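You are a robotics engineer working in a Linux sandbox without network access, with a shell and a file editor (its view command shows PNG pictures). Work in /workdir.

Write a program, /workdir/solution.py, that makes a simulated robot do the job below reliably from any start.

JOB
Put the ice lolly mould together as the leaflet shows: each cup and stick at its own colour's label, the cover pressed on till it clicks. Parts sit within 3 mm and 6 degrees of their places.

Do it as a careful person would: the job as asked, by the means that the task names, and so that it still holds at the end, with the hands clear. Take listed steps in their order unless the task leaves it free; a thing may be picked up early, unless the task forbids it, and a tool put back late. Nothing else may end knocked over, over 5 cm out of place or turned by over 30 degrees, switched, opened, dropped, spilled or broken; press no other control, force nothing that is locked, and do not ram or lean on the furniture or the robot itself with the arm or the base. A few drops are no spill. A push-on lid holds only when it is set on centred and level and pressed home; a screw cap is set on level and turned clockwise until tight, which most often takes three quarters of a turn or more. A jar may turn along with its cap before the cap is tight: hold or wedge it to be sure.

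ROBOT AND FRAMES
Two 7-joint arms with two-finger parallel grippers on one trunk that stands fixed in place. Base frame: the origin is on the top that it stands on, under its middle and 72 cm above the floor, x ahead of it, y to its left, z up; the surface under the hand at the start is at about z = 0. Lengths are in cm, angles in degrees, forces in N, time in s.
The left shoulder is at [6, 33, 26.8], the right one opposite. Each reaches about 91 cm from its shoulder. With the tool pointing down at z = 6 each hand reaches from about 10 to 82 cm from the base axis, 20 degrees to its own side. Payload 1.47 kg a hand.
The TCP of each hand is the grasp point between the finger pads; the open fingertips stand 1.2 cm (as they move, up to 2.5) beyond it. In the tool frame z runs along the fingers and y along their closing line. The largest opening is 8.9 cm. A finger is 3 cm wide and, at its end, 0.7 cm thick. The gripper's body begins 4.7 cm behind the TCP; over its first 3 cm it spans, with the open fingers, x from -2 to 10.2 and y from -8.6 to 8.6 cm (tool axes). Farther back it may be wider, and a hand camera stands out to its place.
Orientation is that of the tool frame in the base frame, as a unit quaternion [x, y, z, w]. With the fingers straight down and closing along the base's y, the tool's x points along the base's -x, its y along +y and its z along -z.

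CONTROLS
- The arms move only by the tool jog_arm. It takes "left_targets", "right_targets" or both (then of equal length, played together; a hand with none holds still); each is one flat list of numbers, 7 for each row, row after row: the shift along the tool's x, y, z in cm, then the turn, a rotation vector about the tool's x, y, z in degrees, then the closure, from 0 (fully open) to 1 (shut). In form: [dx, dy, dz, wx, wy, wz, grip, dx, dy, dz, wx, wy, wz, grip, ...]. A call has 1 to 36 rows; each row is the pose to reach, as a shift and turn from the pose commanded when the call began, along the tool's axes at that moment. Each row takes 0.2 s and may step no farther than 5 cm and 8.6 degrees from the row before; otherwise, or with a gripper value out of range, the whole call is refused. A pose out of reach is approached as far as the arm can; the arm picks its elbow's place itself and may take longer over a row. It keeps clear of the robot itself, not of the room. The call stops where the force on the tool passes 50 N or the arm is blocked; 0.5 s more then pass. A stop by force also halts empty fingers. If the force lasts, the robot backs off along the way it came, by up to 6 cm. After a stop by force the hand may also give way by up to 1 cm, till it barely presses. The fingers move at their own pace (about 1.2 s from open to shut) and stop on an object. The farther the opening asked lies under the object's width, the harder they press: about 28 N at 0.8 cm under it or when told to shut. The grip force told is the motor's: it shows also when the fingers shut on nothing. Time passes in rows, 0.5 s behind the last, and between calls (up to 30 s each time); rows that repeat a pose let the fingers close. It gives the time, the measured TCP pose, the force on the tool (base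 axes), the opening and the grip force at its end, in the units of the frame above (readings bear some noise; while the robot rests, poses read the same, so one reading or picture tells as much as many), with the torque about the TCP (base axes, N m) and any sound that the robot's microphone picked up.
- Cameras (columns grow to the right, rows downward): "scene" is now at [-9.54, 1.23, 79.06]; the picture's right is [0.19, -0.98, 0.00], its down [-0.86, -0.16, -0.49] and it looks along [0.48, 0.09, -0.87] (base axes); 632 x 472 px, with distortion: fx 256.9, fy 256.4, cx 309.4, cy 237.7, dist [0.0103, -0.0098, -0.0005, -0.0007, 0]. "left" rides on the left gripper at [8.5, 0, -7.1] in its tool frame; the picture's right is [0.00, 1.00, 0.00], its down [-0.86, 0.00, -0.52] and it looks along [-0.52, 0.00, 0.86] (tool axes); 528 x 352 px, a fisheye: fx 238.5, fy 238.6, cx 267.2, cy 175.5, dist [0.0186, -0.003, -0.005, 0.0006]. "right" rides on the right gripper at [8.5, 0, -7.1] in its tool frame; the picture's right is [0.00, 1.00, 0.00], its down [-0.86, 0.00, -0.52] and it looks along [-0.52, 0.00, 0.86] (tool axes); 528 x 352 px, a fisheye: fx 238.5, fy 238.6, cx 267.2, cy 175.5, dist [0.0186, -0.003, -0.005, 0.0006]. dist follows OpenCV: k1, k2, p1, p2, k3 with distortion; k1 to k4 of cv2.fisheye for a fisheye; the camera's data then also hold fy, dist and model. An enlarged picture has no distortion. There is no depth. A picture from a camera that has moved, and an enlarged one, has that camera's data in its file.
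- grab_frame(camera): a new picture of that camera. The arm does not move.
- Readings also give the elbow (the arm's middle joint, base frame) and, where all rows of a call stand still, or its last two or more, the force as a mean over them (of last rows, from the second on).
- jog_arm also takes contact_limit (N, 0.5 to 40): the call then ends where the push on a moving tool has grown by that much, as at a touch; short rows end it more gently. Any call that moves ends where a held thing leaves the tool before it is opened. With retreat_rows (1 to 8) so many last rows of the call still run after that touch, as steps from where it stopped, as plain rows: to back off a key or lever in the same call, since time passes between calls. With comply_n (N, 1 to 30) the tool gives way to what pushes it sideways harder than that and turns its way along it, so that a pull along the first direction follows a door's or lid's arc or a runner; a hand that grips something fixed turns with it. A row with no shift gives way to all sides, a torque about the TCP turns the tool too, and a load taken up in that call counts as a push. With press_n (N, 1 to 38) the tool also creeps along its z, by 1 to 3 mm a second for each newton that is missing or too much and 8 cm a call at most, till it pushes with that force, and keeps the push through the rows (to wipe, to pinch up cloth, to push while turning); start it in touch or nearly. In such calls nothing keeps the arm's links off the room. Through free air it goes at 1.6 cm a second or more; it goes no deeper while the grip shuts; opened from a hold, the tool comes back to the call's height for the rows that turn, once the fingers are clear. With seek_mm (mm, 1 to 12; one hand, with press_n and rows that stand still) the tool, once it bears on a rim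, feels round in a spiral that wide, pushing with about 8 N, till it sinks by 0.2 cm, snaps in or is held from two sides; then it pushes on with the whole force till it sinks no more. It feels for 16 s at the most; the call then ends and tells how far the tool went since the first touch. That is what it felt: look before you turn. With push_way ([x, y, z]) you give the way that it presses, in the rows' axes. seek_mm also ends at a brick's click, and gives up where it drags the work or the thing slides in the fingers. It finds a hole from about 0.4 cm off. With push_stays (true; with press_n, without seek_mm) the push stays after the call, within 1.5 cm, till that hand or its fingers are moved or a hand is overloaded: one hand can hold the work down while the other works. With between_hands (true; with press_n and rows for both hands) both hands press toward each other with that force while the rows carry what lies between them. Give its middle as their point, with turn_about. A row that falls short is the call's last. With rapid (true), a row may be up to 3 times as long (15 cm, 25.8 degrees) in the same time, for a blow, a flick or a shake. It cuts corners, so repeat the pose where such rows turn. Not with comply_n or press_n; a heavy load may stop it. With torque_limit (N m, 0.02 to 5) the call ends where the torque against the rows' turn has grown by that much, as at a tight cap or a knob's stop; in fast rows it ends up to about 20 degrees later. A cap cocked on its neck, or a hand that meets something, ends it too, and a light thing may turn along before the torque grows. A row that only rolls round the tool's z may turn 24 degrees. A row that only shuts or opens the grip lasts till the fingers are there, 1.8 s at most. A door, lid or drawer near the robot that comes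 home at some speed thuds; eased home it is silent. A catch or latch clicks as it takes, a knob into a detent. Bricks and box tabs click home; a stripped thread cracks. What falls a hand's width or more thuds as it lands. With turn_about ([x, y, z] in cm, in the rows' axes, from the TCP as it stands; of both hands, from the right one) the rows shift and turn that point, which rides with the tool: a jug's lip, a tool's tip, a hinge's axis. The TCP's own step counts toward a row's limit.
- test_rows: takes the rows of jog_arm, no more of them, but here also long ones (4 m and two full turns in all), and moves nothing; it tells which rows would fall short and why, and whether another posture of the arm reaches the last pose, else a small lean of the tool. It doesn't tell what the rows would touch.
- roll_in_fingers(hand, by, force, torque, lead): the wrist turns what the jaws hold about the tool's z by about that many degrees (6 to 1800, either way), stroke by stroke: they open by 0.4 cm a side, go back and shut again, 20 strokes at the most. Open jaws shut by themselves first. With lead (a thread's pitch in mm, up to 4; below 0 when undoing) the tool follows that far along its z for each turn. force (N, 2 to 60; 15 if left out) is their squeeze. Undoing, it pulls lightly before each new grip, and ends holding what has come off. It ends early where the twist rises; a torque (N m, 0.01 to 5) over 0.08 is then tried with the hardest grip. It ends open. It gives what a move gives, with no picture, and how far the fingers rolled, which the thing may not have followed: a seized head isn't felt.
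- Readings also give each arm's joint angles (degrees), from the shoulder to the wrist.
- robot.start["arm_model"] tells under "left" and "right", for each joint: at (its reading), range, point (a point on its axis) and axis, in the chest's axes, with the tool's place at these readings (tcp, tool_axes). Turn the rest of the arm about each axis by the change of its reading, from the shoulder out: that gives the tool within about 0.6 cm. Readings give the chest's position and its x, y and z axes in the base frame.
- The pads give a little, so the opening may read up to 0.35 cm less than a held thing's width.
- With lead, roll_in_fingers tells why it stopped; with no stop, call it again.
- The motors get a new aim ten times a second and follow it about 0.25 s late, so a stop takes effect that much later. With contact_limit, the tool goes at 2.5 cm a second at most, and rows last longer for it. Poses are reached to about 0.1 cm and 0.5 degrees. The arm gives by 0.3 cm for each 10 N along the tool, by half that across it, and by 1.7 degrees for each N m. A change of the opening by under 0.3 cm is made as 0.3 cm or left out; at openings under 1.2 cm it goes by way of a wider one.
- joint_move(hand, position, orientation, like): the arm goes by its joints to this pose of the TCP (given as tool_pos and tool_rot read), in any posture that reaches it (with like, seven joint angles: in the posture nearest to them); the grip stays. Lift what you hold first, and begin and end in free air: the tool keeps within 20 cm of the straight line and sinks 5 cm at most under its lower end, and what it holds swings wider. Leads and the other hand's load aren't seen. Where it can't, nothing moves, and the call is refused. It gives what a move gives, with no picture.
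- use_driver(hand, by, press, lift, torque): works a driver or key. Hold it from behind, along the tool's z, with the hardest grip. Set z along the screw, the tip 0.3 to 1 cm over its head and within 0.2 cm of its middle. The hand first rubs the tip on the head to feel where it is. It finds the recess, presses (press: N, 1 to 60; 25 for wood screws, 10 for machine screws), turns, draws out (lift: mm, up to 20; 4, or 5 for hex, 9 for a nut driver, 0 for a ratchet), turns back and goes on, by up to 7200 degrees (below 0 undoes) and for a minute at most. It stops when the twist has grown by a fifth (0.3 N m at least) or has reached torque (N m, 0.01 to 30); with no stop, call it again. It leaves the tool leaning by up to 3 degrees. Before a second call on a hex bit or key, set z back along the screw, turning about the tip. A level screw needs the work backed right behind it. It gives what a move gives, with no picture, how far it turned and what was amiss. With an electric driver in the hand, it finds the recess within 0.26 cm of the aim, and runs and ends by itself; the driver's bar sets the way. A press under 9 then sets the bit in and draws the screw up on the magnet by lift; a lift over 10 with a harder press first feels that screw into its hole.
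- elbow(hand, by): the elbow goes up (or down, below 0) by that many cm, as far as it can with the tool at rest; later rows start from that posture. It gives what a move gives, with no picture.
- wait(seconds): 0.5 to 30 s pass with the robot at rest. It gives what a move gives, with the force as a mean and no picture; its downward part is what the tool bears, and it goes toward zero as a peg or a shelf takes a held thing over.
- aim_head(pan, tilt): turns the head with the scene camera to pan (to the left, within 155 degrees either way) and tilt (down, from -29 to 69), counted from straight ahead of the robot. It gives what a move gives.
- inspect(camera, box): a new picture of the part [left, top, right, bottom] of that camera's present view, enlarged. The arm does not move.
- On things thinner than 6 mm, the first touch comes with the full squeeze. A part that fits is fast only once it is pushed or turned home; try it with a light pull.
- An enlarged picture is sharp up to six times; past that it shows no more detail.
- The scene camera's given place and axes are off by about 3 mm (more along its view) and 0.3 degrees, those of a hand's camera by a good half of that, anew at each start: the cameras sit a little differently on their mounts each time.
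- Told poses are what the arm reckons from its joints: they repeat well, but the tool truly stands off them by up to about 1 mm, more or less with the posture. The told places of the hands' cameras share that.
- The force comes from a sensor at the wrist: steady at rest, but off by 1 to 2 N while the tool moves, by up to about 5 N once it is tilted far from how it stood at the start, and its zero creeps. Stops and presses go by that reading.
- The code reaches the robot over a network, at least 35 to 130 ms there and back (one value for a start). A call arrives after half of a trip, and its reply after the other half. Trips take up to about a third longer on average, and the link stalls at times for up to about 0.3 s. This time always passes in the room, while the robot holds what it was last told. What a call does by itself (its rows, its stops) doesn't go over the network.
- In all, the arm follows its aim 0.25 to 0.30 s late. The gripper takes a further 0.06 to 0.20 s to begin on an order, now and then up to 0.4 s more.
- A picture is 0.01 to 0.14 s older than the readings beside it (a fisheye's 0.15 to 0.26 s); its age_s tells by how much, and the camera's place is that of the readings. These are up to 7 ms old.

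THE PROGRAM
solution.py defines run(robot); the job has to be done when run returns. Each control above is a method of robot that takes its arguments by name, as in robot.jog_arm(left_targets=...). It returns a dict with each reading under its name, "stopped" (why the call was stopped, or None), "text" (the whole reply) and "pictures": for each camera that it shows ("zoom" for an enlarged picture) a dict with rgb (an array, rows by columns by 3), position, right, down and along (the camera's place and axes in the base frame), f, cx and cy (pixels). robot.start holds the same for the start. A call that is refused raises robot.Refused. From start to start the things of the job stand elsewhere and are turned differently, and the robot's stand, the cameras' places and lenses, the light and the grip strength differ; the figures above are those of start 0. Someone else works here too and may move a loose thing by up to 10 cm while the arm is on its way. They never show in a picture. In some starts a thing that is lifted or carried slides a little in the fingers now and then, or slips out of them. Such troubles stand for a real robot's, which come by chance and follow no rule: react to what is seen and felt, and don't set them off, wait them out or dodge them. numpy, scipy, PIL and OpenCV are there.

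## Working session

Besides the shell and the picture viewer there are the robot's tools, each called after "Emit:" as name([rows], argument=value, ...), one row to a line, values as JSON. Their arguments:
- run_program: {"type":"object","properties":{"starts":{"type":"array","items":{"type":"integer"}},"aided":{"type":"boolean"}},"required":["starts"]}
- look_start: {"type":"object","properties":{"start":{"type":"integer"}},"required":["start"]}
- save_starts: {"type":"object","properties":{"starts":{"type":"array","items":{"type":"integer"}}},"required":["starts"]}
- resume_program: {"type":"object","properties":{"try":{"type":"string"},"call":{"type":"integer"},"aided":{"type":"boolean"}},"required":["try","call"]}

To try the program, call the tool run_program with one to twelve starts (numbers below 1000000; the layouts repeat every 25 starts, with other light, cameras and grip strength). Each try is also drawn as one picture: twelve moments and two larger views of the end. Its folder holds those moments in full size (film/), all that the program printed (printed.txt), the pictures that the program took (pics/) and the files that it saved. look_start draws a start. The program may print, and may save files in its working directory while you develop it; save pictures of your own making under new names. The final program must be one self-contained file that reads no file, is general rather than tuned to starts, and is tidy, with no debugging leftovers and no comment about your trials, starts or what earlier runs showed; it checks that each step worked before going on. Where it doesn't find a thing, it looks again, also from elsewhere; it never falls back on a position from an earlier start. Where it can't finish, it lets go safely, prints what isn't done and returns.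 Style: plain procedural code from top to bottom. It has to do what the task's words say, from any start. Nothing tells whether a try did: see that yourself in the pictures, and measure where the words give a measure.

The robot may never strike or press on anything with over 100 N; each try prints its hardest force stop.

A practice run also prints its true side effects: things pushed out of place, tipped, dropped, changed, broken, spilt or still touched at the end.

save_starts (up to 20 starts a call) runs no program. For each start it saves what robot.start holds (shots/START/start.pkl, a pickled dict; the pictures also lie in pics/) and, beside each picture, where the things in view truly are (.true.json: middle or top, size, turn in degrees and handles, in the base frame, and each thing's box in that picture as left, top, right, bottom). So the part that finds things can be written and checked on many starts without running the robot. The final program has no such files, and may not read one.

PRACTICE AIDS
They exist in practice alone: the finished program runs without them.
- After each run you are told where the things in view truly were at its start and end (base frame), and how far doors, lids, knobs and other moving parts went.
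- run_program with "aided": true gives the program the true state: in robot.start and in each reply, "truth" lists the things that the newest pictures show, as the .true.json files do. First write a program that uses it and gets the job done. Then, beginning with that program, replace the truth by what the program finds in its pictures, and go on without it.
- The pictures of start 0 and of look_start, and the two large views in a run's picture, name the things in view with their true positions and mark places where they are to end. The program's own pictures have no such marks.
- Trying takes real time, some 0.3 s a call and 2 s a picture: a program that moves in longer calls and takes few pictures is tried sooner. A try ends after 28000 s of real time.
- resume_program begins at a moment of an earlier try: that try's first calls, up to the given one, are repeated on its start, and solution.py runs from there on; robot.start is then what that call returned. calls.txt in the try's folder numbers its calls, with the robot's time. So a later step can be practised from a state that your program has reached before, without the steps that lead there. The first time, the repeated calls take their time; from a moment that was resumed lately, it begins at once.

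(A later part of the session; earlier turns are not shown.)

Emit:
run_program(starts=[1049,1050,1051,1052,1053,1054,1055,1056,1057,1058,1059,1060])

```text
start 1049: the program ran to its end; ended at 460 s after 245 calls; force stops 0; side effects: none; picture: runs/045_start1049/film.png
truly, at the start (base frame, cm): ice lolly rack middle [41.8, 7.2, 4.7], turned -81.0 degrees; orange lolly cup middle [36.6, 36.9, 3.8], turned -56.0 degrees; orange lolly stick middle [40.9, -22.1, 5.2], turned -100.0 degrees; green lolly cup middle [43.2, 28.8, 3.8], turned 65.0 degrees; green lolly stick middle [42.6, -12.3, 5.2], turned -100.0 degrees; purple lolly cup middle [31.2, 25.9, 3.8], turned -96.0 degrees; purple lolly stick middle [29.7, -35.9, 1.6], turned -172.0 degrees; yellow lolly cup middle [59.2, 36.4, 3.8], turned -82.0 degrees; yellow lolly stick middle [41.8, -17.2, 5.2], turned -100.0 degrees; lolly mould cover middle [19.1, 13.6, 1.0], turned -103.0 degrees; leaflet middle [63.9, 7.0, 13.3], turned -90.0 degrees; wooden drying stand middle [41.4, -19.7, 2.9], turned -100.0 degrees
truly, at the end (base frame, cm): ice lolly rack middle [42.2, 6.9, 4.7], turned -81.0 degrees; orange lolly cup middle [41.2, 13.7, 4.6], turned -81.0 degrees; orange lolly stick middle [41.2, 13.7, 8.4], turned -81.0 degrees; green lolly cup middle [41.9, 9.1, 4.6], turned 99.0 degrees; green lolly stick middle [41.9, 9.2, 8.4], turned -81.0 degrees; purple lolly cup middle [42.6, 4.6, 4.6], turned -81.0 degrees; purple lolly stick middle [42.6, 4.7, 8.4], turned 99.0 degrees; yellow lolly cup middle [43.3, 0.1, 4.6], turned 99.0 degrees; yellow lolly stick middle [43.4, 0.2, 8.4], turned -80.0 degrees; lolly mould cover middle [42.2, 6.9, 8.0], turned -81.0 degrees
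Trying again: the yellow cup has slipped out of the fingers.

start 1050: the program ran to its end; ended at 429 s after 234 calls; force stops 0; side effects: none; picture: runs/045_start1050/film.png
truly, at the start (base frame, cm): ice lolly rack middle [39.6, 9.4, 4.7], turned -15.0 degrees; orange lolly cup middle [30.8, 51.3, 3.8], turned 3.0 degrees; orange lolly stick middle [49.6, -16.6, 5.2], turned -85.0 degrees; green lolly cup middle [35.7, 40.4, 3.8], turned 168.0 degrees; green lolly stick middle [26.2, -8.1, 1.6], turned 28.0 degrees; purple lolly cup middle [26.6, 35.5, 3.8], turned 107.0 degrees; purple lolly stick middle [50.0, -21.6, 5.2], turned -85.0 degrees; yellow lolly cup middle [48.7, 35.9, 3.8], turned 180.0 degrees; yellow lolly stick middle [49.2, -11.6, 5.2], turned -85.0 degrees; lolly mould cover middle [16.4, 15.6, 1.0], turned 89.0 degrees; leaflet middle [64.3, 22.3, 13.3], turned -89.0 degrees; wooden drying stand middle [49.4, -14.1, 2.9], turned -85.0 degrees
truly, at the end (base frame, cm): ice lolly rack middle [39.9, 9.3, 4.7], turned -15.0 degrees; orange lolly cup middle [33.2, 11.0, 4.6], turned -15.0 degrees; orange lolly stick middle [33.2, 11.0, 8.4], turned -15.0 degrees; green lolly cup middle [37.7, 9.9, 4.6], turned 165.0 degrees; green lolly stick middle [37.6, 9.9, 8.4], turned -15.0 degrees; purple lolly cup middle [42.1, 8.7, 4.6], turned -15.0 degrees; purple lolly stick middle [42.1, 8.8, 8.4], turned -15.0 degrees; yellow lolly cup middle [46.6, 7.5, 4.6], turned 165.0 degrees; yellow lolly stick middle [46.5, 7.6, 8.4], turned -14.0 degrees; lolly mould cover middle [39.9, 9.3, 8.0], turned 165.0 degrees

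start 1051: the program ran to its end; ended at 410 s after 233 calls; force stops 0; side effects: none; picture: runs/045_start1051/film.png
truly, at the start (base frame, cm): ice lolly rack middle [38.1, 9.7, 4.7], turned 87.0 degrees; orange lolly cup middle [35.3, 41.9, 3.8], turned 11.0 degrees; orange lolly stick middle [37.5, -18.0, 5.2], turned -83.0 degrees; green lolly cup middle [43.5, 28.3, 3.8], turned 158.0 degrees; green lolly stick middle [36.2, -8.1, 5.2], turned -83.0 degrees; purple lolly cup middle [26.0, 26.4, 3.8], turned -37.0 degrees; purple lolly stick middle [50.5, -33.7, 1.6], turned 53.0 degrees; yellow lolly cup middle [39.4, 52.9, 3.8], turned -42.0 degrees; yellow lolly stick middle [36.8, -13.1, 5.2], turned -83.0 degrees; lolly mould cover middle [19.7, 9.5, 1.0], turned 110.0 degrees; wooden drying stand middle [37.2, -15.6, 2.9], turned -83.0 degrees; leaflet middle [62.2, 11.5, 13.3], turned -91.0 degrees
truly, at the end (base frame, cm): ice lolly rack middle [38.2, 9.5, 4.7], turned 87.0 degrees; orange lolly cup middle [37.9, 2.6, 4.6], turned -93.0 degrees; orange lolly stick middle [38.0, 2.6, 8.4], turned -93.0 degrees; green lolly cup middle [38.1, 7.2, 4.6], turned 87.0 degrees; green lolly stick middle [38.2, 7.3, 8.4], turned -93.0 degrees; purple lolly cup middle [38.3, 11.8, 4.6], turned -93.0 degrees; purple lolly stick middle [38.4, 11.9, 8.4], turned 87.0 degrees; yellow lolly cup middle [38.6, 16.4, 4.6], turned -92.0 degrees; yellow lolly stick middle [38.6, 16.5, 8.4], turned -93.0 degrees; lolly mould cover middle [38.2, 9.5, 8.0], turned 87.0 degrees

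start 1052: the program ran to its end; ended at 436 s after 250 calls; force stops 0; side effects: none; picture: runs/045_start1052/film.png
truly, at the start (base frame, cm): ice lolly rack middle [44.8, 11.4, 4.7], turned -85.0 degrees; orange lolly cup middle [16.3, 24.8, 3.8], turned -80.0 degrees; orange lolly stick middle [44.8, -23.2, 5.2], turned -104.0 degrees; green lolly cup middle [38.4, 28.6, 3.8], turned 98.0 degrees; green lolly stick middle [33.6, -9.3, 1.6], turned 100.0 degrees; purple lolly cup middle [24.3, 25.4, 3.8], turned 32.0 degrees; purple lolly stick middle [43.6, -28.1, 5.2], turned -104.0 degrees; yellow lolly cup middle [54.6, 34.5, 3.8], turned -114.0 degrees; yellow lolly stick middle [46.1, -18.4, 5.2], turned -104.0 degrees; lolly mould cover middle [19.8, 6.7, 1.0], turned -64.0 degrees; wooden drying stand middle [45.5, -20.8, 2.9], turned -104.0 degrees; leaflet middle [64.4, 5.5, 13.3], turned -90.0 degrees
truly, at the end (base frame, cm): ice lolly rack middle [45.1, 11.2, 4.7], turned -85.0 degrees; orange lolly cup middle [44.6, 18.1, 4.6], turned -85.0 degrees; orange lolly stick middle [44.6, 18.1, 8.4], turned -84.0 degrees; green lolly cup middle [44.9, 13.5, 4.6], turned 95.0 degrees; green lolly stick middle [45.0, 13.5, 8.4], turned 96.0 degrees; purple lolly cup middle [45.3, 9.0, 4.6], turned -85.0 degrees; purple lolly stick middle [45.4, 8.9, 8.4], turned -85.0 degrees; yellow lolly cup middle [45.7, 4.3, 4.6], turned -86.0 degrees; yellow lolly stick middle [45.8, 4.3, 8.4], turned -85.0 degrees; lolly mould cover middle [45.1, 11.2, 8.0], turned -85.0 degrees

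start 1053: the program ran to its end; ended at 401 s after 219 calls; force stops 0; side effects: none; picture: runs/045_start1053/film.png
truly, at the start (base frame, cm): ice lolly rack middle [45.0, 13.9, 4.7], turned 97.0 degrees; orange lolly cup middle [36.7, 56.6, 3.8], turned 42.0 degrees; orange lolly stick middle [43.6, -17.7, 5.2], turned -106.0 degrees; green lolly cup middle [33.2, 25.5, 3.8], turned 77.0 degrees; green lolly stick middle [46.3, -8.1, 5.2], turned -106.0 degrees; purple lolly cup middle [28.8, 37.9, 3.8], turned -179.0 degrees; purple lolly stick middle [42.2, -22.5, 5.2], turned -106.0 degrees; yellow lolly cup middle [54.6, 42.2, 3.8], turned -30.0 degrees; yellow lolly stick middle [44.9, -12.9, 5.2], turned -106.0 degrees; lolly mould cover middle [30.9, 6.1, 1.0], turned 88.0 degrees; leaflet middle [63.9, 14.0, 13.3], turned -89.0 degrees; wooden drying stand middle [44.3, -15.3, 2.9], turned -106.0 degrees
truly, at the end (base frame, cm): ice lolly rack middle [45.2, 13.9, 4.7], turned 97.0 degrees; orange lolly cup middle [46.1, 7.0, 4.6], turned -83.0 degrees; orange lolly stick middle [46.1, 7.0, 8.4], turned -83.0 degrees; green lolly cup middle [45.5, 11.6, 4.6], turned 97.0 degrees; green lolly stick middle [45.6, 11.6, 8.4], turned -82.0 degrees; purple lolly cup middle [44.9, 16.1, 4.6], turned 97.0 degrees; purple lolly stick middle [45.0, 16.2, 8.4], turned -83.0 degrees; yellow lolly cup middle [44.3, 20.7, 4.6], turned -83.0 degrees; yellow lolly stick middle [44.3, 20.7, 8.4], turned -83.0 degrees; lolly mould cover middle [45.2, 13.9, 8.0], turned 97.0 degrees
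Trying again: the orange cup stopped 6.4 cm short of its place.

start 1054: the program ran to its end; ended at 459 s after 252 calls; force stops 0; side effects: none; picture: runs/045_start1054/film.png
truly, at the start (base frame, cm): ice lolly rack middle [37.4, 20.0, 4.7], turned -80.0 degrees; orange lolly cup middle [24.6, 31.9, 3.8], turned 154.0 degrees; orange lolly stick middle [45.9, -14.2, 5.2], turned -90.0 degrees; green lolly cup middle [49.0, 19.4, 3.8], turned -160.0 degrees; green lolly stick middle [45.8, -4.2, 5.2], turned -90.0 degrees; purple lolly cup middle [34.1, 39.1, 3.8], turned 14.0 degrees; purple lolly stick middle [45.9, -19.2, 5.2], turned -90.0 degrees; yellow lolly cup middle [47.8, 37.3, 3.8], turned 91.0 degrees; yellow lolly stick middle [45.9, -9.2, 5.2], turned -90.0 degrees; lolly mould cover middle [15.2, 10.5, 1.0], turned -114.0 degrees; wooden drying stand middle [45.9, -11.7, 2.9], turned -90.0 degrees; leaflet middle [63.9, 15.9, 13.3], turned -89.0 degrees
truly, at the end (base frame, cm): ice lolly rack middle [37.7, 20.0, 4.7], turned -80.0 degrees; orange lolly cup middle [36.6, 26.9, 4.6], turned 100.0 degrees; orange lolly stick middle [36.6, 26.8, 8.4], turned -80.0 degrees; green lolly cup middle [37.3, 22.3, 4.6], turned -80.0 degrees; green lolly stick middle [37.3, 22.2, 8.4], turned -80.0 degrees; purple lolly cup middle [38.1, 17.7, 4.6], turned -80.0 degrees; purple lolly stick middle [38.1, 17.7, 8.4], turned -80.0 degrees; yellow lolly cup middle [38.8, 13.2, 4.6], turned 99.0 degrees; yellow lolly stick middle [38.8, 13.2, 8.4], turned -80.0 degrees; lolly mould cover middle [37.7, 20.0, 8.0], turned -80.0 degrees
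Trying again: the purple cup has slipped out of the fingers.

start 1055: the program ran to its end; ended at 443 s after 247 calls; force stops 0; side effects: none; picture: runs/045_start1055/film.png
truly, at the start (base frame, cm): ice lolly rack middle [36.0, 12.8, 4.7], turned -97.0 degrees; orange lolly cup middle [22.5, 40.1, 3.8], turned 54.0 degrees; orange lolly stick middle [39.5, -14.5, 5.2], turned -90.0 degrees; green lolly cup middle [47.9, 37.2, 3.8], turned -70.0 degrees; green lolly stick middle [39.5, -4.5, 5.2], turned -90.0 degrees; purple lolly cup middle [47.1, 28.6, 3.8], turned -71.0 degrees; purple lolly stick middle [34.3, -32.1, 1.6], turned 151.0 degrees; yellow lolly cup middle [31.2, 47.1, 3.8], turned 115.0 degrees; yellow lolly stick middle [39.5, -9.5, 5.2], turned -90.0 degrees; lolly mould cover middle [18.7, 16.4, 1.0], turned 97.0 degrees; wooden drying stand middle [39.5, -12.0, 2.9], turned -90.0 degrees; leaflet middle [64.0, 13.8, 13.3], turned -88.0 degrees
truly, at the end (base frame, cm): ice lolly rack middle [36.1, 12.8, 4.7], turned -97.0 degrees; orange lolly cup middle [37.1, 19.7, 4.6], turned 83.0 degrees; orange lolly stick middle [36.9, 19.6, 8.4], turned -97.0 degrees; green lolly cup middle [36.4, 15.0, 4.6], turned -97.0 degrees; green lolly stick middle [36.3, 15.0, 8.4], turned -97.0 degrees; purple lolly cup middle [35.8, 10.4, 4.6], turned -97.0 degrees; purple lolly stick middle [35.8, 10.5, 8.4], turned -96.0 degrees; yellow lolly cup middle [35.3, 5.9, 4.6], turned 83.0 degrees; yellow lolly stick middle [35.3, 5.9, 8.4], turned -97.0 degrees; lolly mould cover middle [36.1, 12.8, 8.0], turned 83.0 degrees

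start 1056: the program ran to its end; ended at 478 s after 254 calls; force stops 0; side effects: none; picture: runs/045_start1056/film.png
truly, at the start (base frame, cm): ice lolly rack middle [28.4, -8.1, 4.7], turned -137.0 degrees; orange lolly cup middle [42.8, 30.9, 3.8], turned -103.0 degrees; orange lolly stick middle [4.3, -13.7, 5.2], turned -139.0 degrees; green lolly cup middle [42.6, 7.3, 3.8], turned 42.0 degrees; green lolly stick middle [11.9, -7.2, 5.2], turned -139.0 degrees; purple lolly cup middle [36.3, 22.5, 3.8], turned -175.0 degrees; purple lolly stick middle [0.5, -17.0, 5.2], turned -139.0 degrees; yellow lolly cup middle [47.2, 19.7, 3.8], turned 41.0 degrees; yellow lolly stick middle [8.1, -10.5, 5.2], turned -139.0 degrees; lolly mould cover middle [14.8, 20.6, 1.0], turned 38.0 degrees; leaflet middle [45.7, -15.1, 13.3], turned -136.0 degrees; wooden drying stand middle [6.2, -12.1, 2.9], turned -139.0 degrees
truly, at the end (base frame, cm): ice lolly rack middle [28.4, -8.1, 4.7], turned -137.0 degrees; orange lolly cup middle [33.5, -3.4, 4.6], turned -138.0 degrees; orange lolly stick middle [33.4, -3.4, 8.4], turned -138.0 degrees; green lolly cup middle [30.1, -6.6, 4.6], turned 42.0 degrees; green lolly stick middle [30.0, -6.6, 8.4], turned 42.0 degrees; purple lolly cup middle [26.7, -9.7, 4.6], turned -137.0 degrees; purple lolly stick middle [26.6, -9.7, 8.4], turned -137.0 degrees; yellow lolly cup middle [23.3, -12.9, 4.6], turned 43.0 degrees; yellow lolly stick middle [23.2, -12.8, 8.4], turned -137.0 degrees; lolly mould cover middle [28.4, -8.1, 8.0], turned 43.0 degrees
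Trying again: the orange cup has slipped out of the fingers.

start 1057: the program ran to its end; ended at 418 s after 231 calls; force stops 0; side effects: none; picture: runs/045_start1057/film.png
truly, at the start (base frame, cm): ice lolly rack middle [36.5, 16.3, 4.7], turned 89.0 degrees; orange lolly cup middle [42.1, 43.1, 3.8], turned -72.0 degrees; orange lolly stick middle [39.5, -13.0, 5.2], turned -59.0 degrees; green lolly cup middle [46.4, 27.6, 3.8], turned 163.0 degrees; green lolly stick middle [34.4, -4.5, 5.2], turned -59.0 degrees; purple lolly cup middle [32.9, 34.6, 3.8], turned -25.0 degrees; purple lolly stick middle [33.0, -29.9, 1.6], turned 68.0 degrees; yellow lolly cup middle [42.5, 51.5, 3.8], turned 133.0 degrees; yellow lolly stick middle [36.9, -8.7, 5.2], turned -59.0 degrees; lolly mould cover middle [17.8, 16.9, 1.0], turned 80.0 degrees; leaflet middle [61.9, 18.6, 13.3], turned -90.0 degrees; wooden drying stand middle [38.2, -10.9, 2.9], turned -59.0 degrees
truly, at the end (base frame, cm): ice lolly rack middle [36.7, 15.9, 4.7], turned 90.0 degrees; orange lolly cup middle [36.6, 9.0, 4.6], turned -90.0 degrees; orange lolly stick middle [36.7, 9.0, 8.4], turned -91.0 degrees; green lolly cup middle [36.7, 13.6, 4.6], turned 90.0 degrees; green lolly stick middle [36.7, 13.6, 8.4], turned -90.0 degrees; purple lolly cup middle [36.8, 18.2, 4.6], turned -90.0 degrees; purple lolly stick middle [36.8, 18.2, 8.4], turned -91.0 degrees; yellow lolly cup middle [36.8, 22.8, 4.6], turned 90.0 degrees; yellow lolly stick middle [36.8, 22.8, 8.4], turned -90.0 degrees; lolly mould cover middle [36.7, 15.9, 8.0], turned 90.0 degrees

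start 1058: the program ran to its end; ended at 546 s after 295 calls; force stops 0; side effects: none; picture: runs/045_start1058/film.png
truly, at the start (base frame, cm): ice lolly rack middle [39.5, 17.0, 4.7], turned -90.0 degrees; orange lolly cup middle [27.2, 44.8, 3.8], turned 24.0 degrees; orange lolly stick middle [43.8, -16.7, 5.2], turned -84.0 degrees; green lolly cup middle [49.0, 28.9, 3.8], turned 141.0 degrees; green lolly stick middle [38.4, 1.4, 1.6], turned 0.0 degrees; purple lolly cup middle [37.9, 37.6, 3.8], turned -105.0 degrees; purple lolly stick middle [44.3, -21.7, 5.2], turned -84.0 degrees; yellow lolly cup middle [35.9, 47.7, 3.8], turned 79.0 degrees; yellow lolly stick middle [43.3, -11.8, 5.2], turned -84.0 degrees; lolly mould cover middle [21.5, 24.2, 1.0], turned 85.0 degrees; wooden drying stand middle [43.5, -14.2, 2.9], turned -84.0 degrees; leaflet middle [64.3, 17.7, 13.3], turned -88.0 degrees
truly, at the end (base frame, cm): ice lolly rack middle [39.7, 17.1, 4.7], turned -89.0 degrees; orange lolly cup middle [39.7, 24.0, 4.6], turned -89.0 degrees; orange lolly stick middle [39.5, 24.0, 8.4], turned -89.0 degrees; green lolly cup middle [39.6, 19.5, 4.6], turned 90.0 degrees; green lolly stick middle [39.6, 19.4, 8.4], turned -88.0 degrees; purple lolly cup middle [39.7, 14.8, 4.6], turned -89.0 degrees; purple lolly stick middle [39.7, 14.8, 8.4], turned -89.0 degrees; yellow lolly cup middle [39.8, 10.3, 4.6], turned 91.0 degrees; yellow lolly stick middle [39.8, 10.2, 8.4], turned -89.0 degrees; lolly mould cover middle [39.7, 17.1, 8.0], turned 91.0 degrees
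Trying again: the cover has been moved.
Trying again: the green stick has to be gripped anew to pass it on.

start 1059: the program ran to its end; ended at 559 s after 287 calls; force stops 0; side effects: none; picture: runs/045_start1059/film.png
truly, at the start (base frame, cm): ice lolly rack middle [41.3, -3.4, 4.7], turned -88.0 degrees; orange lolly cup middle [23.7, 35.1, 3.8], turned 21.0 degrees; orange lolly stick middle [43.0, -35.8, 5.2], turned -76.0 degrees; green lolly cup middle [41.8, 16.9, 3.8], turned 77.0 degrees; green lolly stick middle [40.7, -26.1, 5.2], turned -76.0 degrees; purple lolly cup middle [27.3, 22.0, 3.8], turned -64.0 degrees; purple lolly stick middle [24.9, -36.3, 1.6], turned -111.0 degrees; yellow lolly cup middle [42.7, 30.3, 3.8], turned 169.0 degrees; yellow lolly stick middle [41.8, -31.0, 5.2], turned -76.0 degrees; lolly mould cover middle [21.8, 1.2, 1.0], turned -139.0 degrees; wooden drying stand middle [42.4, -33.4, 2.9], turned -76.0 degrees; leaflet middle [62.5, -10.8, 13.3], turned -83.0 degrees
truly, at the end (base frame, cm): ice lolly rack middle [41.6, -3.5, 4.7], turned -88.0 degrees; orange lolly cup middle [41.3, 3.4, 4.6], turned 92.0 degrees; orange lolly stick middle [41.4, 3.4, 8.4], turned -88.0 degrees; green lolly cup middle [41.5, -1.3, 4.6], turned 92.0 degrees; green lolly stick middle [41.5, -1.2, 8.4], turned -88.0 degrees; purple lolly cup middle [41.7, -5.9, 4.6], turned -88.0 degrees; purple lolly stick middle [41.7, -5.8, 8.4], turned -88.0 degrees; yellow lolly cup middle [41.8, -10.4, 4.6], turned 91.0 degrees; yellow lolly stick middle [41.8, -10.5, 8.4], turned -88.0 degrees; lolly mould cover middle [41.6, -3.5, 8.0], turned -88.0 degrees
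Trying again: the yellow cup has slipped out of the fingers.
Trying again: the purple cup has to be gripped anew to reach its place.
Trying again: the purple stick or a thing near it has been moved.

start 1060: the program ran to its end; ended at 369 s after 208 calls; force stops 0; side effects: none; picture: runs/045_start1060/film.png
truly, at the start (base frame, cm): ice lolly rack middle [42.2, 20.6, 4.7], turned -92.0 degrees; orange lolly cup middle [31.3, 49.3, 3.8], turned 110.0 degrees; orange lolly stick middle [44.1, -16.9, 5.2], turned -64.0 degrees; green lolly cup middle [44.0, 39.2, 3.8], turned 48.0 degrees; green lolly stick middle [39.8, -7.9, 5.2], turned -64.0 degrees; purple lolly cup middle [29.1, 30.5, 3.8], turned -83.0 degrees; purple lolly stick middle [46.3, -21.4, 5.2], turned -64.0 degrees; yellow lolly cup middle [44.8, 55.0, 3.8], turned 126.0 degrees; yellow lolly stick middle [41.9, -12.4, 5.2], turned -64.0 degrees; lolly mould cover middle [19.3, 17.5, 1.0], turned 146.0 degrees; wooden drying stand middle [43.0, -14.7, 2.9], turned -64.0 degrees; leaflet middle [61.6, 24.5, 13.3], turned -84.0 degrees
truly, at the end (base frame, cm): ice lolly rack middle [42.3, 20.4, 4.7], turned -92.0 degrees; orange lolly cup middle [42.6, 27.2, 4.6], turned 88.0 degrees; orange lolly stick middle [42.6, 27.3, 8.4], turned 87.0 degrees; green lolly cup middle [42.4, 22.6, 4.6], turned 88.0 degrees; green lolly stick middle [42.5, 22.7, 8.4], turned -92.0 degrees; purple lolly cup middle [42.2, 18.0, 4.6], turned -92.0 degrees; purple lolly stick middle [42.3, 18.1, 8.4], turned -92.0 degrees; yellow lolly cup middle [42.0, 13.5, 4.6], turned 88.0 degrees; yellow lolly stick middle [42.1, 13.5, 8.4], turned -92.0 degrees; lolly mould cover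 middle [42.3, 20.4, 8.0], turned 88.0 degrees
```

```bash
cd /workdir && md5sum solution.py && cat build.sh && wc -l solution.py && ls && cat tmp/ends.py
```

```text
24ee4621da4afa14d05e3d89c54012aa  solution.py
#!/bin/sh
# build.sh [dev-wrapper ...] : concatenates the sources into solution.py
cd /workdir
{ first=1; for f in src/p[0-9]*.py "$@"; do [ $first = 1 ] || echo; first=0; cat $f; done; } > solution.py
python -c "import ast;ast.parse(open('solution.py').read())" && wc -l solution.py
1779 solution.py
build.sh
pics
runs
shots
solution.py
src
src_015
src_016
src_023
src_024
src_026
src_028
src_029
src_030
src_032
src_034
src_043
start0
tmp
import numpy as np,sys
# per line: start; rack x y yaw; then x y yaw of orange cup, stick, green cup, stick, purple cup, stick, yellow cup, stick, cover
for l in open(sys.argv[1]):
    v=[float(x) for x in l.split()]
    if not v: continue
    s=int(v[0]); r=v[1:4]; P=np.array(v[4:]).reshape(9,3)
    a=np.radians(r[2]); ax=np.array([np.cos(a),np.sin(a)])
    h=np.array([-6.9,-6.9,-2.3,-2.3,2.3,2.3,6.9,6.9,0])
    d=np.linalg.norm(P[:,:2]-(np.array(r[:2])+h[:,None]*ax),axis=1)
    t=np.abs((P[:,2]-r[2]+90)%180-90)
    print(s,'max off %.1f mm'%(10*d.max()),'max turn %.0f deg'%t.max(), (10*d).round(1))
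```

Emit:
run_program(starts=[1061,1062,1063,1064,1065,1066,1067,1068,1069,1070,1071,1072], aided=false)

```text
start 1061: the program ran to its end; ended at 429 s after 238 calls; force stops 0; side effects: none; picture: runs/046_start1061/film.png
truly, at the start (base frame, cm): ice lolly rack middle [42.1, 14.8, 4.7], turned 123.0 degrees; orange lolly cup middle [25.7, 33.5, 3.8], turned 148.0 degrees; orange lolly stick middle [42.0, -13.2, 5.2], turned -107.0 degrees; green lolly cup middle [47.2, 38.4, 3.8], turned -77.0 degrees; green lolly stick middle [45.0, -3.7, 5.2], turned -107.0 degrees; purple lolly cup middle [36.6, 36.2, 3.8], turned -174.0 degrees; purple lolly stick middle [53.9, -28.8, 1.6], turned 50.0 degrees; yellow lolly cup middle [31.9, 61.1, 3.8], turned -71.0 degrees; yellow lolly stick middle [43.5, -8.4, 5.2], turned -107.0 degrees; lolly mould cover middle [23.8, 10.0, 1.0], turned -98.0 degrees; leaflet middle [63.9, 17.0, 13.3], turned -90.0 degrees; wooden drying stand middle [42.7, -10.8, 2.9], turned -107.0 degrees
truly, at the end (base frame, cm): ice lolly rack middle [42.2, 14.5, 4.7], turned 123.0 degrees; orange lolly cup middle [45.9, 8.6, 4.6], turned 122.0 degrees; orange lolly stick middle [46.0, 8.7, 8.4], turned -57.0 degrees; green lolly cup middle [43.5, 12.5, 4.6], turned -57.0 degrees; green lolly stick middle [43.4, 12.5, 8.4], turned -58.0 degrees; purple lolly cup middle [40.9, 16.5, 4.6], turned 123.0 degrees; purple lolly stick middle [41.0, 16.4, 8.4], turned 123.0 degrees; yellow lolly cup middle [38.5, 20.4, 4.6], turned -58.0 degrees; yellow lolly stick middle [38.4, 20.4, 8.4], turned -57.0 degrees; lolly mould cover middle [42.2, 14.5, 8.0], turned -57.0 degrees

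start 1062: the program ran to its end; ended at 378 s after 209 calls; force stops 0; side effects: none; picture: runs/046_start1062/film.png
truly, at the start (base frame, cm): ice lolly rack middle [39.7, 3.2, 4.7], turned 90.0 degrees; orange lolly cup middle [23.1, 27.6, 3.8], turned -177.0 degrees; orange lolly stick middle [38.6, -24.3, 5.2], turned -112.0 degrees; green lolly cup middle [47.0, 19.9, 3.8], turned -112.0 degrees; green lolly stick middle [42.2, -15.0, 5.2], turned -112.0 degrees; purple lolly cup middle [35.1, 28.9, 3.8], turned 79.0 degrees; purple lolly stick middle [36.7, -28.9, 5.2], turned -112.0 degrees; yellow lolly cup middle [39.1, 39.3, 3.8], turned -93.0 degrees; yellow lolly stick middle [40.4, -19.6, 5.2], turned -112.0 degrees; lolly mould cover middle [18.5, 5.5, 1.0], turned -63.0 degrees; wooden drying stand middle [39.5, -21.9, 2.9], turned -112.0 degrees; leaflet middle [63.9, 7.0, 13.3], turned -90.0 degrees
truly, at the end (base frame, cm): ice lolly rack middle [39.6, 3.3, 4.7], turned 91.0 degrees; orange lolly cup middle [39.6, -3.7, 4.6], turned 91.0 degrees; orange lolly stick middle [39.7, -3.6, 8.4], turned -89.0 degrees; green lolly cup middle [39.6, 1.0, 4.6], turned -89.0 degrees; green lolly stick middle [39.7, 1.0, 8.4], turned -90.0 degrees; purple lolly cup middle [39.6, 5.5, 4.6], turned 91.0 degrees; purple lolly stick middle [39.6, 5.6, 8.4], turned -90.0 degrees; yellow lolly cup middle [39.5, 10.2, 4.6], turned -90.0 degrees; yellow lolly stick middle [39.6, 10.1, 8.4], turned -89.0 degrees; lolly mould cover middle [39.6, 3.3, 8.0], turned -89.0 degrees

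start 1063: the program ran to its end; ended at 572 s after 303 calls; force stops 0; side effects: none; picture: runs/046_start1063/film.png
truly, at the start (base frame, cm): ice lolly rack middle [40.1, -3.5, 4.7], turned -99.0 degrees; orange lolly cup middle [44.2, 34.8, 3.8], turned 49.0 degrees; orange lolly stick middle [32.4, -32.8, 5.2], turned -127.0 degrees; green lolly cup middle [37.6, 17.9, 3.8], turned -8.0 degrees; green lolly stick middle [38.4, -24.8, 5.2], turned -127.0 degrees; purple lolly cup middle [23.3, 19.9, 3.8], turned 143.0 degrees; purple lolly stick middle [32.9, -46.9, 1.6], turned -89.0 degrees; yellow lolly cup middle [62.0, 28.8, 3.8], turned 164.0 degrees; yellow lolly stick middle [35.4, -28.8, 5.2], turned -127.0 degrees; lolly mould cover middle [27.3, 2.8, 1.0], turned -87.0 degrees; leaflet middle [58.8, 2.2, 13.3], turned -92.0 degrees; wooden drying stand middle [33.9, -30.8, 2.9], turned -127.0 degrees
truly, at the end (base frame, cm): ice lolly rack middle [40.4, -3.6, 4.7], turned -99.0 degrees; orange lolly cup middle [41.5, 3.3, 4.6], turned 81.0 degrees; orange lolly stick middle [41.5, 3.3, 8.4], turned -99.0 degrees; green lolly cup middle [40.7, -1.3, 4.6], turned -99.0 degrees; green lolly stick middle [40.8, -1.3, 8.4], turned -99.0 degrees; purple lolly cup middle [40.0, -5.8, 4.6], turned 81.0 degrees; purple lolly stick middle [40.1, -5.9, 8.4], turned 81.0 degrees; yellow lolly cup middle [39.2, -10.4, 4.6], turned -99.0 degrees; yellow lolly stick middle [39.2, -10.4, 8.4], turned -99.0 degrees; lolly mould cover middle [40.4, -3.6, 8.0], turned -99.0 degrees
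Trying again: the yellow cup has to be gripped anew to reach its place.
Trying again: the yellow cup has slipped out of the fingers.

start 1064: the program ran to its end; ended at 489 s after 254 calls; force stops 0; side effects: none; picture: runs/046_start1064/film.png
truly, at the start (base frame, cm): ice lolly rack middle [42.1, -16.5, 4.7], turned -88.0 degrees; orange lolly cup middle [29.7, 8.5, 3.8], turned -98.0 degrees; orange lolly stick middle [37.5, -47.2, 5.2], turned -60.0 degrees; green lolly cup middle [61.5, 12.3, 3.8], turned -14.0 degrees; green lolly stick middle [32.6, -38.5, 5.2], turned -60.0 degrees; purple lolly cup middle [37.8, 9.9, 3.8], turned -65.0 degrees; purple lolly stick middle [40.0, -51.5, 5.2], turned -60.0 degrees; yellow lolly cup middle [54.2, 24.8, 3.8], turned 126.0 degrees; yellow lolly stick middle [35.1, -42.9, 5.2], turned -60.0 degrees; lolly mould cover middle [24.9, -9.4, 1.0], turned -92.0 degrees; wooden drying stand middle [36.3, -45.0, 2.9], turned -60.0 degrees; leaflet middle [60.6, -23.7, 13.3], turned -89.0 degrees
truly, at the end (base frame, cm): ice lolly rack middle [42.1, -16.6, 4.7], turned -89.0 degrees; orange lolly cup middle [41.9, -9.7, 4.6], turned -88.0 degrees; orange lolly stick middle [41.9, -9.6, 8.4], turned -88.0 degrees; green lolly cup middle [42.0, -14.3, 4.6], turned 92.0 degrees; green lolly stick middle [42.0, -14.2, 8.4], turned -89.0 degrees; purple lolly cup middle [42.2, -18.9, 4.6], turned -89.0 degrees; purple lolly stick middle [42.2, -18.8, 8.4], turned -89.0 degrees; yellow lolly cup middle [42.2, -23.4, 4.6], turned 91.0 degrees; yellow lolly stick middle [42.2, -23.4, 8.4], turned -89.0 degrees; lolly mould cover middle [42.1, -16.6, 8.0], turned -89.0 degrees
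Trying again: the yellow cup has slipped out of the fingers.
Trying again: the cover has slipped out of the fingers.
Trying again: the fingers met something on their way to the cover.

start 1065: the program ran to its end; ended at 398 s after 223 calls; force stops 0; side effects: none; picture: runs/046_start1065/film.png
truly, at the start (base frame, cm): ice lolly rack middle [41.6, 15.4, 4.7], turned -92.0 degrees; orange lolly cup middle [41.8, 52.4, 3.8], turned 169.0 degrees; orange lolly stick middle [48.2, -15.0, 5.2], turned -116.0 degrees; green lolly cup middle [41.2, 36.4, 3.8], turned 160.0 degrees; green lolly stick middle [52.6, -6.1, 5.2], turned -116.0 degrees; purple lolly cup middle [26.9, 30.0, 3.8], turned -30.0 degrees; purple lolly stick middle [46.0, -19.5, 5.2], turned -116.0 degrees; yellow lolly cup middle [51.6, 49.4, 3.8], turned -124.0 degrees; yellow lolly stick middle [50.4, -10.5, 5.2], turned -116.0 degrees; lolly mould cover middle [18.0, 19.2, 1.0], turned 7.0 degrees; wooden drying stand middle [49.3, -12.8, 2.9], turned -116.0 degrees; leaflet middle [62.6, 23.7, 13.3], turned -91.0 degrees
truly, at the end (base frame, cm): ice lolly rack middle [41.6, 15.6, 4.7], turned -91.0 degrees; orange lolly cup middle [41.7, 22.4, 4.6], turned 89.0 degrees; orange lolly stick middle [41.7, 22.5, 8.4], turned -92.0 degrees; green lolly cup middle [41.6, 17.8, 4.6], turned 89.0 degrees; green lolly stick middle [41.6, 18.0, 8.4], turned -91.0 degrees; purple lolly cup middle [41.5, 13.3, 4.6], turned -92.0 degrees; purple lolly stick middle [41.5, 13.4, 8.4], turned -92.0 degrees; yellow lolly cup middle [41.4, 8.7, 4.6], turned -91.0 degrees; yellow lolly stick middle [41.4, 8.7, 8.4], turned -91.0 degrees; lolly mould cover middle [41.6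, 15.6, 8.0], turned -91.0 degrees

start 1066: the program ran to its end; ended at 608 s after 331 calls; force stops 0; side effects: none; picture: runs/046_start1066/film.png
truly, at the start (base frame, cm): ice lolly rack middle [42.9, 9.2, 4.7], turned 105.0 degrees; orange lolly cup middle [38.6, 50.4, 3.8], turned -137.0 degrees; orange lolly stick middle [39.5, -19.5, 5.2], turned -90.0 degrees; green lolly cup middle [29.6, 26.7, 3.8], turned 144.0 degrees; green lolly stick middle [39.5, -9.5, 5.2], turned -90.0 degrees; purple lolly cup middle [36.1, 37.2, 3.8], turned 66.0 degrees; purple lolly stick middle [33.0, -32.2, 1.6], turned -171.0 degrees; yellow lolly cup middle [48.5, 32.6, 3.8], turned -43.0 degrees; yellow lolly stick middle [39.5, -14.5, 5.2], turned -90.0 degrees; lolly mould cover middle [20.8, 3.8, 1.0], turned -155.0 degrees; wooden drying stand middle [39.5, -17.0, 2.9], turned -90.0 degrees; leaflet middle [64.6, 8.6, 13.3], turned -89.0 degrees
truly, at the end (base frame, cm): ice lolly rack middle [43.1, 9.2, 4.7], turned 105.0 degrees; orange lolly cup middle [44.9, 2.6, 4.6], turned -75.0 degrees; orange lolly stick middle [44.9, 2.5, 8.4], turned -76.0 degrees; green lolly cup middle [43.7, 6.9, 4.6], turned 105.0 degrees; green lolly stick middle [43.7, 7.0, 8.4], turned -76.0 degrees; purple lolly cup middle [42.5, 11.4, 4.6], turned -75.0 degrees; purple lolly stick middle [42.5, 11.4, 8.4], turned -76.0 degrees; yellow lolly cup middle [41.4, 15.8, 4.6], turned 105.0 degrees; yellow lolly stick middle [41.4, 15.9, 8.4], turned -75.0 degrees; lolly mould cover middle [43.1, 9.2, 8.0], turned -75.0 degrees
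Trying again: the yellow cup has slipped out of the fingers.
Trying again: the orange cup has slipped out of the fingers.

start 1067: the program ran to its end; ended at 407 s after 228 calls; force stops 0; side effects: none; picture: runs/046_start1067/film.png
truly, at the start (base frame, cm): ice lolly rack middle [35.1, 8.9, 4.7], turned -90.0 degrees; orange lolly cup middle [46.0, 45.0, 3.8], turned 121.0 degrees; orange lolly stick middle [41.8, -22.6, 5.2], turned -74.0 degrees; green lolly cup middle [46.1, 25.0, 3.8], turned 151.0 degrees; green lolly stick middle [39.1, -12.9, 5.2], turned -74.0 degrees; purple lolly cup middle [28.3, 31.2, 3.8], turned -162.0 degrees; purple lolly stick middle [53.7, -35.2, 1.6], turned -3.0 degrees; yellow lolly cup middle [52.0, 33.8, 3.8], turned 104.0 degrees; yellow lolly stick middle [40.5, -17.7, 5.2], turned -74.0 degrees; lolly mould cover middle [19.8, 10.4, 1.0], turned 56.0 degrees; wooden drying stand middle [41.2, -20.1, 2.9], turned -74.0 degrees; leaflet middle [64.3, 5.5, 13.3], turned -89.0 degrees
truly, at the end (base frame, cm): ice lolly rack middle [35.7, 8.3, 4.7], turned -90.0 degrees; orange lolly cup middle [35.6, 15.2, 4.6], turned 90.0 degrees; orange lolly stick middle [35.6, 15.2, 8.4], turned -90.0 degrees; green lolly cup middle [35.6, 10.6, 4.6], turned 90.0 degrees; green lolly stick middle [35.7, 10.6, 8.4], turned -89.0 degrees; purple lolly cup middle [35.7, 6.0, 4.6], turned 90.0 degrees; purple lolly stick middle [35.8, 6.0, 8.4], turned 90.0 degrees; yellow lolly cup middle [35.7, 1.4, 4.6], turned 91.0 degrees; yellow lolly stick middle [35.8, 1.4, 8.4], turned -90.0 degrees; lolly mould cover middle [35.7, 8.3, 8.0], turned 90.0 degrees

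start 1068: the program ran to its end; ended at 401 s after 227 calls; force stops 0; side effects: none; picture: runs/046_start1068/film.png
truly, at the start (base frame, cm): ice lolly rack middle [41.0, 14.7, 4.7], turned 90.0 degrees; orange lolly cup middle [23.3, 47.0, 3.8], turned 139.0 degrees; orange lolly stick middle [41.3, -13.8, 5.2], turned -83.0 degrees; green lolly cup middle [30.2, 29.3, 3.8], turned -141.0 degrees; green lolly stick middle [40.0, -3.9, 5.2], turned -83.0 degrees; purple lolly cup middle [22.7, 37.6, 3.8], turned -5.0 degrees; purple lolly stick middle [41.9, -18.8, 5.2], turned -83.0 degrees; yellow lolly cup middle [38.3, 43.8, 3.8], turned -109.0 degrees; yellow lolly stick middle [40.6, -8.8, 5.2], turned -83.0 degrees; lolly mould cover middle [19.2, 11.8, 1.0], turned -49.0 degrees; leaflet middle [58.3, 8.3, 13.3], turned -90.0 degrees; wooden drying stand middle [40.9, -11.3, 2.9], turned -83.0 degrees
truly, at the end (base frame, cm): ice lolly rack middle [41.2, 14.5, 4.7], turned 90.0 degrees; orange lolly cup middle [41.2, 7.6, 4.6], turned 90.0 degrees; orange lolly stick middle [41.3, 7.6, 8.4], turned -90.0 degrees; green lolly cup middle [41.2, 12.2, 4.6], turned -90.0 degrees; green lolly stick middle [41.2, 12.2, 8.4], turned -90.0 degrees; purple lolly cup middle [41.2, 16.8, 4.6], turned -90.0 degrees; purple lolly stick middle [41.3, 16.8, 8.4], turned -90.0 degrees; yellow lolly cup middle [41.2, 21.4, 4.6], turned -90.0 degrees; yellow lolly stick middle [41.3, 21.5, 8.4], turned -90.0 degrees; lolly mould cover middle [41.2, 14.5, 8.0], turned -90.0 degrees

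start 1069: the program ran to its end; ended at 477 s after 259 calls; force stops 0; side effects: none; picture: runs/046_start1069/film.png
truly, at the start (base frame, cm): ice lolly rack middle [39.2, -4.5, 4.7], turned 87.0 degrees; orange lolly cup middle [37.2, 25.6, 3.8], turned -107.0 degrees; orange lolly stick middle [31.7, -32.1, 1.6], turned 173.0 degrees; green lolly cup middle [44.8, 14.1, 3.8], turned 108.0 degrees; green lolly stick middle [41.9, -24.2, 5.2], turned -70.0 degrees; purple lolly cup middle [20.7, 11.1, 3.8], turned 92.0 degrees; purple lolly stick middle [45.5, -52.6, 1.6], turned -5.0 degrees; yellow lolly cup middle [30.6, 36.6, 3.8], turned -121.0 degrees; yellow lolly stick middle [43.6, -28.9, 5.2], turned -70.0 degrees; lolly mould cover middle [17.5, -9.2, 1.0], turned 78.0 degrees; wooden drying stand middle [44.4, -31.3, 2.9], turned -70.0 degrees; leaflet middle [64.5, -1.3, 13.3], turned -90.0 degrees
truly, at the end (base frame, cm): ice lolly rack middle [39.4, -5.0, 4.7], turned 87.0 degrees; orange lolly cup middle [39.0, -12.0, 4.6], turned -93.0 degrees; orange lolly stick middle [39.1, -11.9, 8.4], turned -93.0 degrees; green lolly cup middle [39.3, -7.4, 4.6], turned 87.0 degrees; green lolly stick middle [39.3, -7.4, 8.4], turned -93.0 degrees; purple lolly cup middle [39.6, -2.8, 4.6], turned 87.0 degrees; purple lolly stick middle [39.6, -2.8, 8.4], turned 87.0 degrees; yellow lolly cup middle [39.8, 1.8, 4.6], turned -93.0 degrees; yellow lolly stick middle [39.8, 1.8, 8.4], turned -93.0 degrees; lolly mould cover middle [39.4, -5.0, 8.0], turned 87.0 degrees

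start 1070: the program ran to its end; ended at 596 s after 329 calls; force stops 0; side effects: none; picture: runs/046_start1070/film.png
truly, at the start (base frame, cm): ice lolly rack middle [39.4, -3.3, 4.7], turned -88.0 degrees; orange lolly cup middle [23.8, 28.8, 3.8], turned -148.0 degrees; orange lolly stick middle [36.2, -32.5, 5.2], turned -109.0 degrees; green lolly cup middle [41.3, 17.5, 3.8], turned -168.0 degrees; green lolly stick middle [39.4, -23.1, 5.2], turned -109.0 degrees; purple lolly cup middle [33.7, 21.5, 3.8], turned -130.0 degrees; purple lolly stick middle [36.8, -46.3, 1.6], turned -176.0 degrees; yellow lolly cup middle [52.5, 28.7, 3.8], turned -107.0 degrees; yellow lolly stick middle [37.8, -27.8, 5.2], turned -109.0 degrees; lolly mould cover middle [23.8, -7.4, 1.0], turned -85.0 degrees; leaflet middle [58.7, -13.1, 13.3], turned -96.0 degrees; wooden drying stand middle [37.0, -30.1, 2.9], turned -109.0 degrees
truly, at the end (base frame, cm): ice lolly rack middle [39.6, -3.3, 4.7], turned -88.0 degrees; orange lolly cup middle [39.4, 3.6, 4.6], turned 92.0 degrees; orange lolly stick middle [39.3, 3.6, 8.4], turned -89.0 degrees; green lolly cup middle [39.6, -1.0, 4.6], turned 92.0 degrees; green lolly stick middle [39.5, -1.1, 8.4], turned -88.0 degrees; purple lolly cup middle [39.7, -5.6, 4.6], turned -89.0 degrees; purple lolly stick middle [39.6, -5.7, 8.4], turned 92.0 degrees; yellow lolly cup middle [39.8, -10.2, 4.6], turned 92.0 degrees; yellow lolly stick middle [39.8, -10.3, 8.4], turned -88.0 degrees; lolly mould cover middle [39.6, -3.3, 8.0], turned -88.0 degrees
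Trying again: the yellow cup has slipped out of the fingers.
Trying again: the orange cup has slipped out of the fingers.
Trying again: the orange cup has slipped out of the fingers.

start 1071: the program ran to its end; ended at 413 s after 231 calls; force stops 0; side effects: none; picture: runs/046_start1071/film.png
truly, at the start (base frame, cm): ice lolly rack middle [40.4, 15.0, 4.7], turned -93.0 degrees; orange lolly cup middle [24.7, 49.6, 3.8], turned -167.0 degrees; orange lolly stick middle [38.7, -13.0, 5.2], turned -68.0 degrees; green lolly cup middle [37.1, 35.7, 3.8], turned -86.0 degrees; green lolly stick middle [34.9, -3.8, 5.2], turned -68.0 degrees; purple lolly cup middle [36.8, 43.8, 3.8], turned 68.0 degrees; purple lolly stick middle [50.3, -27.5, 1.6], turned -137.0 degrees; yellow lolly cup middle [51.2, 49.1, 3.8], turned 130.0 degrees; yellow lolly stick middle [36.8, -8.4, 5.2], turned -68.0 degrees; lolly mould cover middle [19.2, 13.7, 1.0], turned 140.0 degrees; leaflet middle [64.6, 18.4, 13.3], turned -90.0 degrees; wooden drying stand middle [37.7, -10.7, 2.9], turned -68.0 degrees
truly, at the end (base frame, cm): ice lolly rack middle [41.0, 14.8, 4.7], turned -93.0 degrees; orange lolly cup middle [41.3, 21.6, 4.6], turned 88.0 degrees; orange lolly stick middle [41.2, 21.6, 8.4], turned -92.0 degrees; green lolly cup middle [41.1, 17.0, 4.6], turned -93.0 degrees; green lolly stick middle [41.0, 17.1, 8.4], turned -92.0 degrees; purple lolly cup middle [40.9, 12.4, 4.6], turned 87.0 degrees; purple lolly stick middle [40.8, 12.5, 8.4], turned 88.0 degrees; yellow lolly cup middle [40.6, 7.8, 4.6], turned 87.0 degrees; yellow lolly stick middle [40.6, 7.9, 8.4], turned -93.0 degrees; lolly mould cover middle [41.0, 14.8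, 8.0], turned 87.0 degrees

start 1072: the program ran to its end; ended at 431 s after 245 calls; force stops 0; side effects: none; picture: runs/046_start1072/film.png
truly, at the start (base frame, cm): ice lolly rack middle [42.2, -6.2, 4.7], turned -90.0 degrees; orange lolly cup middle [27.8, 23.4, 3.8], turned 32.0 degrees; orange lolly stick middle [23.5, -35.1, 1.6], turned 150.0 degrees; green lolly cup middle [37.5, 12.8, 3.8], turned -47.0 degrees; green lolly stick middle [40.1, -26.4, 5.2], turned -92.0 degrees; purple lolly cup middle [23.0, 16.2, 3.8], turned 97.0 degrees; purple lolly stick middle [39.6, -41.3, 5.2], turned -92.0 degrees; yellow lolly cup middle [40.4, 29.7, 3.8], turned 27.0 degrees; yellow lolly stick middle [39.9, -31.3, 5.2], turned -92.0 degrees; lolly mould cover middle [18.6, 1.9, 1.0], turned -160.0 degrees; wooden drying stand middle [39.8, -33.8, 2.9], turned -92.0 degrees; leaflet middle [62.7, -9.1, 13.3], turned -89.0 degrees
truly, at the end (base frame, cm): ice lolly rack middle [42.3, -6.3, 4.7], turned -90.0 degrees; orange lolly cup middle [42.3, 0.5, 4.6], turned 90.0 degrees; orange lolly stick middle [42.2, 0.5, 8.4], turned -90.0 degrees; green lolly cup middle [42.3, -4.1, 4.6], turned -90.0 degrees; green lolly stick middle [42.2, -4.1, 8.4], turned -90.0 degrees; purple lolly cup middle [42.3, -8.7, 4.6], turned 90.0 degrees; purple lolly stick middle [42.3, -8.7, 8.4], turned -90.0 degrees; yellow lolly cup middle [42.3, -13.3, 4.6], turned 91.0 degrees; yellow lolly stick middle [42.3, -13.3, 8.4], turned -90.0 degrees; lolly mould cover middle [42.3, -6.3, 8.0], turned -90.0 degrees
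Trying again: the cover stopped 2.1 cm short of its place.
```

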